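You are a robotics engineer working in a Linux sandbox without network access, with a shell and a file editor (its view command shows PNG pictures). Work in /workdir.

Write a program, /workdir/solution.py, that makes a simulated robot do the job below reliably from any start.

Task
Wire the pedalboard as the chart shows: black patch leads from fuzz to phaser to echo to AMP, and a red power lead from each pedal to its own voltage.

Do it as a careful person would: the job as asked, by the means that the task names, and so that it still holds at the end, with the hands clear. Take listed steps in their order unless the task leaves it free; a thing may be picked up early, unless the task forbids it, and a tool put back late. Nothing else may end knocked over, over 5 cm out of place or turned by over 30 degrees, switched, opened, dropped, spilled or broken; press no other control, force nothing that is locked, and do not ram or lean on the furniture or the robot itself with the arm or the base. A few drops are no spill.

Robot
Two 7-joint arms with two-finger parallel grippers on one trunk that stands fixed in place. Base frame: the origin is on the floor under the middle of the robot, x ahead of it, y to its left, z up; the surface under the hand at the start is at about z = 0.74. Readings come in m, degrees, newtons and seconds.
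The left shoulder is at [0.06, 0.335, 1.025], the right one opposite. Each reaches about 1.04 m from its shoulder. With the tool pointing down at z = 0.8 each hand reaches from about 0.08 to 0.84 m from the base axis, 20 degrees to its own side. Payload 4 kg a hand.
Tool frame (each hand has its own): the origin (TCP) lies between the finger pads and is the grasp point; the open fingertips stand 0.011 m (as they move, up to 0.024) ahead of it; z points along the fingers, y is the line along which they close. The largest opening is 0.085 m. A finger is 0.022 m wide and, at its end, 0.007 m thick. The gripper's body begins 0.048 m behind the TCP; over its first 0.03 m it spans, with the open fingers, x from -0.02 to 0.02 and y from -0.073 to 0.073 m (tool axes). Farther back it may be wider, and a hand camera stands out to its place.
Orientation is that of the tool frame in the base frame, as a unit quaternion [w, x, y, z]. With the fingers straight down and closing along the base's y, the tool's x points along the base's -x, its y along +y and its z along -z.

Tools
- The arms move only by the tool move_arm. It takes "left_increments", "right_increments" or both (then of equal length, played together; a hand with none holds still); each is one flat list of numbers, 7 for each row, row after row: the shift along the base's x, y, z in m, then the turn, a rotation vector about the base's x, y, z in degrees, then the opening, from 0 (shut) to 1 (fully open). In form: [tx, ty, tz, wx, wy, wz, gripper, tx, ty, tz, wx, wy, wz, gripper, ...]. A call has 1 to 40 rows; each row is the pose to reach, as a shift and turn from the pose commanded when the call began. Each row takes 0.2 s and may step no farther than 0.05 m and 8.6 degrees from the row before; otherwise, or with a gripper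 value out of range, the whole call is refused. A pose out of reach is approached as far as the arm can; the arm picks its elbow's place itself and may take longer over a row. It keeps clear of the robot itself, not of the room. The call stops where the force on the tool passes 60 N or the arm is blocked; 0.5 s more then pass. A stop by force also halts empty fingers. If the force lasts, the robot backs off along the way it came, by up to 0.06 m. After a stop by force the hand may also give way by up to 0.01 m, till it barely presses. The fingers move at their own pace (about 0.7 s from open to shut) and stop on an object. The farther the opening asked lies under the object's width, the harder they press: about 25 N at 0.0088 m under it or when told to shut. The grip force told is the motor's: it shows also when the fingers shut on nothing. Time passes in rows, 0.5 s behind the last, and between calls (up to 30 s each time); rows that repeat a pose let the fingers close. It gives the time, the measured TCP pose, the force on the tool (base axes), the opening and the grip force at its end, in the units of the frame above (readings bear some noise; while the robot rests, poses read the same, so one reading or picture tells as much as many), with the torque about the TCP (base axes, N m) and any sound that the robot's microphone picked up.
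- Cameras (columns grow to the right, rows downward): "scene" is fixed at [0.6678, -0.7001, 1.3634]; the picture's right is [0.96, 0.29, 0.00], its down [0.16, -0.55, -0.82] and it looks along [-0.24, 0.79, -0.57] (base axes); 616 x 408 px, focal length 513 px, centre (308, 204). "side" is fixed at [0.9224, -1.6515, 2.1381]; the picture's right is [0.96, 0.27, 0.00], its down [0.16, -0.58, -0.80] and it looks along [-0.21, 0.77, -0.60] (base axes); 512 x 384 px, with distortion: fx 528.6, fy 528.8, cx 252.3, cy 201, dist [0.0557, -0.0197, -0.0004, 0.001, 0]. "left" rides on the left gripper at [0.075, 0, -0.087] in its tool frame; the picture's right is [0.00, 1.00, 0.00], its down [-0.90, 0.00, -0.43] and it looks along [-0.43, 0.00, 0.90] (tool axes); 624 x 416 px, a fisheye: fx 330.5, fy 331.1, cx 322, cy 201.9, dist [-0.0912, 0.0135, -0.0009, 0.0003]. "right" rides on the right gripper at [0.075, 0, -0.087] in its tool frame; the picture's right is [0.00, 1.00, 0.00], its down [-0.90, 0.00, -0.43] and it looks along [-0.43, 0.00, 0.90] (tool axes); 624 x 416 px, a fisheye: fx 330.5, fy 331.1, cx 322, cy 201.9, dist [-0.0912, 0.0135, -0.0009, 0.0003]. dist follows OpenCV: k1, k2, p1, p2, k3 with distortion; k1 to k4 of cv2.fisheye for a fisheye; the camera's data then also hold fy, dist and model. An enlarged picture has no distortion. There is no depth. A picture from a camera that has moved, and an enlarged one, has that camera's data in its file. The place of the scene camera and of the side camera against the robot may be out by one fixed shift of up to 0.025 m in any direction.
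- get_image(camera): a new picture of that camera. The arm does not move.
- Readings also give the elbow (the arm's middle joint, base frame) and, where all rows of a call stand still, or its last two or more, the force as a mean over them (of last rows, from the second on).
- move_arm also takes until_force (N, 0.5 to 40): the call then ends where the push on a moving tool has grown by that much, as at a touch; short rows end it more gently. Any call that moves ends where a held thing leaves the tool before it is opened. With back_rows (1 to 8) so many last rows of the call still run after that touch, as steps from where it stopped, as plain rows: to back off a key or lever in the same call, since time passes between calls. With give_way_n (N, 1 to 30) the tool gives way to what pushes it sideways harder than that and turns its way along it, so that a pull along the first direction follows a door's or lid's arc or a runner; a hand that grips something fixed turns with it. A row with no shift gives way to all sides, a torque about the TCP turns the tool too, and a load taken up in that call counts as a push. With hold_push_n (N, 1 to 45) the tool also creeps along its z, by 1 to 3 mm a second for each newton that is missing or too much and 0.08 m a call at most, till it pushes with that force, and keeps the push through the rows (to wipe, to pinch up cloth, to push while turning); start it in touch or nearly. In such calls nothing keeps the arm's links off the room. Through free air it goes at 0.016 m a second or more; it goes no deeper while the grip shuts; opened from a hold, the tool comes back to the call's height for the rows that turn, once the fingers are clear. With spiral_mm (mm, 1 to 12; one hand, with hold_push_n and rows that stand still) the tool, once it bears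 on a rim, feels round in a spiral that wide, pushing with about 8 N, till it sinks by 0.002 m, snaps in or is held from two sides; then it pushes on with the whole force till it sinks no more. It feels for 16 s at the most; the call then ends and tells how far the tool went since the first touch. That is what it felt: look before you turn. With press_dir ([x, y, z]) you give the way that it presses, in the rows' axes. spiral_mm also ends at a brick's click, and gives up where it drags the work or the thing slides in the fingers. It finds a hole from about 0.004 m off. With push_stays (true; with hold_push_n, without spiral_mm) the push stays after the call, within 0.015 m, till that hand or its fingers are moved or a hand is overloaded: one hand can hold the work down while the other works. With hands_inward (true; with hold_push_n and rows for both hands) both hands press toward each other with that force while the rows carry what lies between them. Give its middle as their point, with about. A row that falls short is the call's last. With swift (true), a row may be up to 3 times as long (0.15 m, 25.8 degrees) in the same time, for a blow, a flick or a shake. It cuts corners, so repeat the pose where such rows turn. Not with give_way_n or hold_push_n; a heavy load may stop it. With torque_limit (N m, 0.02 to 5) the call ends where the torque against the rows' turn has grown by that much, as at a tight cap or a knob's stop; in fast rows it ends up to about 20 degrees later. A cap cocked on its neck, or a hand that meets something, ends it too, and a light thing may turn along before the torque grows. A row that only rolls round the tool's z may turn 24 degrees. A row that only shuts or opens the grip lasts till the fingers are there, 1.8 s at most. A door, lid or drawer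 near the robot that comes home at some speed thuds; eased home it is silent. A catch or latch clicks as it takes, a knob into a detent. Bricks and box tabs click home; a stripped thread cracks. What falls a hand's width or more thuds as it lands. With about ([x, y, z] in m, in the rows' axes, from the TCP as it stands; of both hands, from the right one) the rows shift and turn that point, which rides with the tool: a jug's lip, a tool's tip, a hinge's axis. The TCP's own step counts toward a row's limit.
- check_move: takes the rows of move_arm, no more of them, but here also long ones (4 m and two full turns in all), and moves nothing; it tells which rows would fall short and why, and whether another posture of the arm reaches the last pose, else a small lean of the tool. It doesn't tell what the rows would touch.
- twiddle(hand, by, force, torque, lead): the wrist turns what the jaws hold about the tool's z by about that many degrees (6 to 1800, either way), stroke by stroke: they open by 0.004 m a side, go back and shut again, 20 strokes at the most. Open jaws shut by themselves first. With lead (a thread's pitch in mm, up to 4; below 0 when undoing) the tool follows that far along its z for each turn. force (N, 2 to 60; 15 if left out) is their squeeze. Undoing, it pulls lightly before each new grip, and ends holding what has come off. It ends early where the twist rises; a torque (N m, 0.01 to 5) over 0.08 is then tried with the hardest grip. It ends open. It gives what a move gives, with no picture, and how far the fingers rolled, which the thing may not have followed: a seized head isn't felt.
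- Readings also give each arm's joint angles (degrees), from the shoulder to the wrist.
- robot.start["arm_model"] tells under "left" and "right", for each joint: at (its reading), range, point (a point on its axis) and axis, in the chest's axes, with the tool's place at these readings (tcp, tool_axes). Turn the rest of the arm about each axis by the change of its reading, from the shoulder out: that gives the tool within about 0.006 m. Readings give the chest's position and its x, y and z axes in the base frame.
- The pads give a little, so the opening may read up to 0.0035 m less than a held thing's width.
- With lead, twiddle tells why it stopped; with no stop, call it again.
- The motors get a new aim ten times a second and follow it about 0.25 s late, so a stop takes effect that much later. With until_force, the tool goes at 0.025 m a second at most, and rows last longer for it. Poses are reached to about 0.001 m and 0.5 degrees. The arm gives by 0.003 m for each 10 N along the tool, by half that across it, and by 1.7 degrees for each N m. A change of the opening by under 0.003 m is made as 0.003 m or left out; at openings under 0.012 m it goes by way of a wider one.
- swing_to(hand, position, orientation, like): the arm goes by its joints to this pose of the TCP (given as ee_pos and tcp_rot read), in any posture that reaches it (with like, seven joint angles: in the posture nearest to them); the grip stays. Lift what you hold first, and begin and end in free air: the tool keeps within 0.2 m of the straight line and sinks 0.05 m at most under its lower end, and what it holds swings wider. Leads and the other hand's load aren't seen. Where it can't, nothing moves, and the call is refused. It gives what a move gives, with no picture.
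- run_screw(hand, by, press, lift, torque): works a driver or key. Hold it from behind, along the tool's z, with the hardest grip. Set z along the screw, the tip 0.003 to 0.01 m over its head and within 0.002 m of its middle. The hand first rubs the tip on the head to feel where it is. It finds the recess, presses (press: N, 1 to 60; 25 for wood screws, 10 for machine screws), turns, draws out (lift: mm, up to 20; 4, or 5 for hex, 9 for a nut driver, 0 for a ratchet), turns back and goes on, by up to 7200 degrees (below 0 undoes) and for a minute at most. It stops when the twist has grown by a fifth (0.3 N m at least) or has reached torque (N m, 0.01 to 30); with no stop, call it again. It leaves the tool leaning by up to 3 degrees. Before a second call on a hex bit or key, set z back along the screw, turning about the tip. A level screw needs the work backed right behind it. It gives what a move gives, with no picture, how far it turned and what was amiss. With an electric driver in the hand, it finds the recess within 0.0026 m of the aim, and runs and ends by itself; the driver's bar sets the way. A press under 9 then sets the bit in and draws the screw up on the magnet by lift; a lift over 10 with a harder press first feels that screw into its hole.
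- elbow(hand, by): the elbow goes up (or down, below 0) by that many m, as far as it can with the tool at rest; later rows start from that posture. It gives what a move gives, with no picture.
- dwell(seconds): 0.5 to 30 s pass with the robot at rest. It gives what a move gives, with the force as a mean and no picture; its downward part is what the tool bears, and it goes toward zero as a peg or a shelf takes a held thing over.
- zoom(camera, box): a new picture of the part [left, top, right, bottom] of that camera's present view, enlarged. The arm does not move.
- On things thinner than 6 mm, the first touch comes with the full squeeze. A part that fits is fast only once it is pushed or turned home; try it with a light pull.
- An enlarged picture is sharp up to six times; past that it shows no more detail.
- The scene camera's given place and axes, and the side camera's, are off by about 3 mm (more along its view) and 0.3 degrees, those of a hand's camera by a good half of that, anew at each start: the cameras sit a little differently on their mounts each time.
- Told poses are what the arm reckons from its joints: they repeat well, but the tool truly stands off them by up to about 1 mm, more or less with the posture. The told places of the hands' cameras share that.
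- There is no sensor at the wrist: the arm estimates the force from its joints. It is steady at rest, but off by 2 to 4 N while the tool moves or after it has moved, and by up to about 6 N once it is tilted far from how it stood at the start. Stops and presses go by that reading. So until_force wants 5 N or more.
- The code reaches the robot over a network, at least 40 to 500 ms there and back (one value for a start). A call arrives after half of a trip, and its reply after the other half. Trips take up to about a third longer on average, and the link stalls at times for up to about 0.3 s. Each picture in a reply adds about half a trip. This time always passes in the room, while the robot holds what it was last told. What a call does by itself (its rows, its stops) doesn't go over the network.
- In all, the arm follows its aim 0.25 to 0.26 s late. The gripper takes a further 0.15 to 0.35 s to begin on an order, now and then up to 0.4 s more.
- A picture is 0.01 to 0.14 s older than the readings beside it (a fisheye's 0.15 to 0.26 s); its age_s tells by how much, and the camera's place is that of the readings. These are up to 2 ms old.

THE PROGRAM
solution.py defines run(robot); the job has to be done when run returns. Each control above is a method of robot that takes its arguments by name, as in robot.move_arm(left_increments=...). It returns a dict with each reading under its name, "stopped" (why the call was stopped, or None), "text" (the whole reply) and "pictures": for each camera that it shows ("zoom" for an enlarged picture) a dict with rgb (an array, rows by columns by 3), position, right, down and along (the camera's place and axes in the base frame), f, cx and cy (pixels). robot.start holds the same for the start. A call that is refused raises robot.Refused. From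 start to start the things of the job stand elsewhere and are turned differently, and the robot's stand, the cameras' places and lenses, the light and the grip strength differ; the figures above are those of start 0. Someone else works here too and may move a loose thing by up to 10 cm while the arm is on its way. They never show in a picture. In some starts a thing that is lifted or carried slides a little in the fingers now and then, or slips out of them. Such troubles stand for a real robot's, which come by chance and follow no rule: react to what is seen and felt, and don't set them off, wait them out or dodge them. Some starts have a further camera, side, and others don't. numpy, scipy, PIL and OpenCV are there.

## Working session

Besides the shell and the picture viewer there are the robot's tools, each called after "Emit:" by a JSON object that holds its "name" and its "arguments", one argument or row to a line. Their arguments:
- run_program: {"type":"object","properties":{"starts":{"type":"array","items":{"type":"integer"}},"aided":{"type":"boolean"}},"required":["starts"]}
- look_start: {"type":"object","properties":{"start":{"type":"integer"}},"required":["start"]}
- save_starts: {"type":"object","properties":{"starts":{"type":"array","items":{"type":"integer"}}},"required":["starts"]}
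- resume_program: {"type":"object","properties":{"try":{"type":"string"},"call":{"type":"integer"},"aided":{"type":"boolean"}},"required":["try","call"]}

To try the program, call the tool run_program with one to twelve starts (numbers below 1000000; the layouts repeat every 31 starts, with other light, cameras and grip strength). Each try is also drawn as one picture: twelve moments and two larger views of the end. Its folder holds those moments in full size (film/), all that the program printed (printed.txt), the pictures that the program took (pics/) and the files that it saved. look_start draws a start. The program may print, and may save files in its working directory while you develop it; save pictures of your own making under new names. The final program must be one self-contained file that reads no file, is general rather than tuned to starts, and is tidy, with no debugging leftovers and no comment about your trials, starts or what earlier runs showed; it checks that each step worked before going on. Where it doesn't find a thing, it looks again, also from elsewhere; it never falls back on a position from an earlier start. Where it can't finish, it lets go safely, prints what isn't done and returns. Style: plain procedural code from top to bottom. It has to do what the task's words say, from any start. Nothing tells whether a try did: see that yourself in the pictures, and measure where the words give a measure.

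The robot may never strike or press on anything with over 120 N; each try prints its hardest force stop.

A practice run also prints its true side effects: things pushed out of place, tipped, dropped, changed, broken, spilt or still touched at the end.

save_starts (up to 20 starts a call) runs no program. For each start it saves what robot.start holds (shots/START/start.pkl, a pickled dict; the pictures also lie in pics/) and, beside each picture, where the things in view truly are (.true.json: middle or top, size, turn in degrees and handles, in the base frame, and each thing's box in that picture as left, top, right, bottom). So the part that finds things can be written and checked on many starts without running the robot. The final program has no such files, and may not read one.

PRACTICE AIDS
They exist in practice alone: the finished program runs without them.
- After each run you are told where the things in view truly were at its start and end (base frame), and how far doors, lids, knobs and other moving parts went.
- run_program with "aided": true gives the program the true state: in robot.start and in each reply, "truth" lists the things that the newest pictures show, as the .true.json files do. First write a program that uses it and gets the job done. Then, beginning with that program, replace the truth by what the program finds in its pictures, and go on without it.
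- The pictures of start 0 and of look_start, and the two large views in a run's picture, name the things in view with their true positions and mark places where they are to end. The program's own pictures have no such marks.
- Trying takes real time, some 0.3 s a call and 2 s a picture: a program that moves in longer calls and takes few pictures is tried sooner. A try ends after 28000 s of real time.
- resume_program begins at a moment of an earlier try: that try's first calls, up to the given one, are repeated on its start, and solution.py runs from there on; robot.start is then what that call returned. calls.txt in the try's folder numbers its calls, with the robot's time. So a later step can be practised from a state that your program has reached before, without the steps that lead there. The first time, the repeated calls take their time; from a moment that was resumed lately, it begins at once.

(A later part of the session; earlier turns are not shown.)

```bash
cd /workdir; cat dev/debug.py dev/build.sh dev/exp.sh dev/e8.py; cat dev/land.py dev/lg.py; ls dev; ls
```

```text
import pickle, copy, traceback, time
_marks = []; _n = [0]; _kept = []
np.set_printoptions(suppress=True, precision=4, linewidth=200, legacy='1.25')
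def log(*a):
    with open('log.txt', 'a') as f: print('[%d]' % _n[0], *a, file=f)
def brief(r):
    return [l[:300] for l in r['text'].split('\n') if l and not any(l.startswith(k) for k in ('left_', 'right_', 'chest', 'clock', 'left j', 'right j'))]
def keep(p, hand):
    _kept.append(dict({k: v for k, v in p.items() if k != 'rgb'}, call=_n[0], hand=hand, tool=tool_pose(hand), gap=now[hand + '_finger_gap'], truth=now.get('truth'))); return p
def mark(tag, **k):
    _marks.append(dict(copy.deepcopy(k), tag=tag, call=_n[0], pics=_kept[-2:] if tag == 'survey' else _kept[-1:]))
    pickle.dump(dict(marks=_marks, kept=_kept, fix={h: lenses[h]['fix'] for h in lenses}), open('marks.pkl', 'wb'))
class _Count:
    def __init__(s, r): s.r = r; s.start = r.start; s.Refused = r.Refused
    def __getattr__(s, name):
        def f(**k):
            _n[0] += 1
            if _n[0] > 720: raise RuntimeError("call cap")
            r = getattr(s.r, name)(**k)
            extra = [l for l in brief(r) if 'snap' not in l] if name in ('move_arm', 'swing_to') else None
            if extra: log('   !', extra)
            return r
        return f
_run = run
def run(robot):
    log('begin')
    try: _run(_Count(robot))
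    except Exception:
        log(traceback.format_exc()); print(traceback.format_exc()[-600:])
    t = open('log.txt').read(); print({k: t.count(k) for k in ('SEATED', 'FAILED', 'SHIFT', 'BOOT', 'PULL', 'STUCK', 'SUSPECT', 'UNSURE', 'NOTHING') if k in t}, 'cpu', int(time.process_time()))
#!/bin/bash
# build.sh [final]
cd /workdir
if [ "$1" = final ]; then cat src/*.py | grep -v '#D$' > solution.py; else cat src/*.py dev/debug.py > solution.py; fi
python3 -m py_compile solution.py && wc -l solution.py
#!/bin/bash
cd /workdir; cat src/*.py $1 dev/debug.py > solution.py; python3 -m py_compile solution.py

def run(robot):
    note(robot.start); hand='right'
    for h in SHOULDER: lenses[h] = mount(h, robot.start['pictures'][h])
    board, score = spot_board([robot.start['pictures'][camera] for camera in ('scene', 'left', 'right')])
    job = {'board': board, 'table': None, 'working': None, 'view': 0, 'failed': [], 'stuck': {}, 'mates': {},
           'seated': {kind: [[], [], []] for kind in WIRING}, 'earlier': {kind: [] for kind in WIRING}}
    go(robot,'left',[(PARKED['left'],(0,0,0))],0.0); take_posture(robot,hand); true_camera(robot,hand)
    def shot(tag,g):
        r=robot.zoom(camera='scene',box=[110,0,518,408]); _kept.append(dict(call=-1)); p,a=tool_pose(hand); c=p+a@g['held']
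        T=[t for t in r['truth'] if t['name']==g['kind']+' plug']; T.sort(key=lambda t:np.linalg.norm((np.array(t['centre'])-c)[:2]))
        log(tag,'held uvz',np.int32(np.array([*on_board(board,c),c[2]-TABLE])*1000),[(np.int32(np.array([*on_board(board,t['centre']),t['centre'][2]-TABLE])*1000).tolist(),t['tilt']) for t in T[:4]])
    plan=survey(robot,job); found=read_table(job,plan); board=job['board']
    for kind,socket,(tu,tv,th) in (('power','SUPPLY 12V',(0.42,0.19,-90)),('patch','PHASER IN',(0.24,0.2,-75))):
        plugs=[p for p in plan['plugs'] if p['kind']==kind]
        plug=max(plugs,key=lambda p:on_board(board,p['centre'])[1])
        g=min((g for g in plugging_grips(job,plan,plug,socket) if g['hand']=='right'),key=lambda g:g['cost'])
        g=take(robot,g)
        position, axes = tool_pose(hand)
        g['held'] = (g['plug']['centre'] - position) @ axes * [1, 0, 1]
        way=carry_stops(board,g); ang=(board[2],28,0)
        P=place(board,tu,tv-0.06,TABLE); d=heading(board[2]+th)
        ok=carry(robot,hand,way[:2]+[holding(g['held'],(P+plug['centre'])/2+0.2*UP,g['angles']),holding(g['held'],(P+plug['centre'])/2+0.43*UP,ang)]); shot('top',g)
        for back,h in ((0,0.43),(0,0.36),(0,0.335),(0.02,0.305),(0.06,0.215),(0.10,0.145)):
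            ok=carry(robot,hand,[holding(g['held'],P-back*d+h*UP,ang)]); shot('%s'%ok,g)
        ok=carry(robot,hand,[stand_off(board,g,0.07)]); shot('so',g)
        ok=carry(robot,hand,way[-2:]); shot('view',g)
        g['meant']=g['held'],g['angles'][1]
        seen=line_up(robot,board,g,True)
        r=insert(robot,*seen,0.0); print(r); let_go(robot,hand,0.022); shot('end',g)
        go(robot,hand,[lookout(board,0.28)],0.0)
    survey(robot,job)
import re,sys,glob
for run in sys.argv[1:]:
  for f in sorted(glob.glob(f'/workdir/runs/{run}/log.txt')):
    out=[]; t=None
    for l in open(f):
        m=re.search(r'\[(\d+)\] try (\w)\w+ (.*?) \[.*? (\S+) \(array\(\[ *(\S+), +(\S+)\], dtype=int32\), (\S+), (\S+)\)',l)
        if m: t=m.groups()
        elif ' try ' in l or 'FAILED' in l: t=None
        elif t and '] leads' in l:
            k=re.search(r"\['%s', \((.*?)\)"%t[2],l); out.append(f"{t[0]} {t[2]} c{t[3]} ({t[4]},{t[5]},{t[6]})>({k and k.group(1).replace(' ','')})"); t=None
    print(f.split('/')[-2],' | '.join(out))
"""compact story of a run"""
import re,sys,glob
for run in sys.argv[1:]:
  for f in sorted(glob.glob(f'/workdir/runs/{run}/log.txt')):
    out=['']; way=boot=None
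    for l in open(f):
        m=re.match(r'\[(\d+)\] (.*)',l)
        if not m: out.append('??'+l[:80].strip()); continue
        n,t=m.groups()
        if t.startswith('survey'): sv=n
        elif t.startswith('try'):
            k=re.match(r'try (\w)\w+ (.*?) \[ *(\S+) +(\S+) *\] \((.*?)\) (\S+) gap (\S+) retreat (\S+)',t).groups()
            out.append(f'{sv}:{"L " if k[0]=="l" else ""}{k[1].replace(" ","")}@{k[2]},{k[3]}'+(f' r{float(k[7])*1000:.0f}' if float(k[7]) else ''))
        elif t.startswith('SHIFT') and ' to ' not in t: out.append(sv+':shift@'+','.join(t.split('[')[1].split(']')[0].split()))
        elif t.startswith('SHIFT'):
            k=re.match(r'SHIFT (\w)\w+ \[ *(\S+) +(\S+) *\] \[.*?\] (\S+) to \[ *(\S+) +(\S+) *\] .*?(\S+)$',t).groups(); out.append(f'{sv}:{"L " if k[0]=="l" else ""}{"way" if way==sv else "shift"}@{k[1]},{k[2]}/{float(k[3])*1000:.0f}>{k[4]},{k[5]}'+(f'(c{float(k[6]):.0f})' if float(k[6])>10 else ''))
        elif t.startswith('WAY'): way=sv
        elif t.startswith('down') and float(t.split('[')[1].split(']')[0].split()[2])>1.8: out[-1]+=' high'
        elif t.startswith('BOOT'):
            if boot==sv: out[-1]+=' BOOT2['+n+']'
            boot=sv
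        elif t.startswith('NOTHING'):
            if not out[-1].endswith('N'): out.append(sv+':N')
            else: out[-1]+='N'
        elif t.startswith(('FAILED','STUCK','BOOT','PULL','UNSURE','SUSPECT','search')): out[-1]+=' '+t.split()[0]+'['+n+']'
        elif t.startswith('go failed'): out[-1]+=' go!'+n
        elif t.startswith('check_move'): out[-1]+=' chk!'
        elif 'thud' in t: out[-1]+=' THUD'+n
        elif t.startswith('gap') and float(t.split()[1])<0.0009: out[-1]+=' empty'
    print(f.split('/')[-2],' | '.join(out),'\n')
an1.py
an2.py
an3.py
an4.py
b0.pkl
build.sh
cl.py
debug.py
dry.py
ds.py
e1.py
e2.py
e3.py
e4.py
e5.py
e6.py
e7.py
e8.py
ev1.py
ev2.py
ev3.py
ev4.py
ex1.py
ex2.py
ex3.py
ex4.py
ex5.py
ex6.py
ex7.py
exp.sh
geo.py
hs.py
hs2.py
hs3.py
hs4.py
hs5.py
hs6.py
land.py
ld.py
lg.py
mates.py
mont.py
mot0.py
pushes.py
rough.pkl
sh.py
sv.py
t1.py
t2.py
t3.py
t4.py
t5.py
t6.py
t7.py
t8.py
t9.py
zs.py
__pycache__
dev
pics
runs
shots
solution.py
src
start0
```

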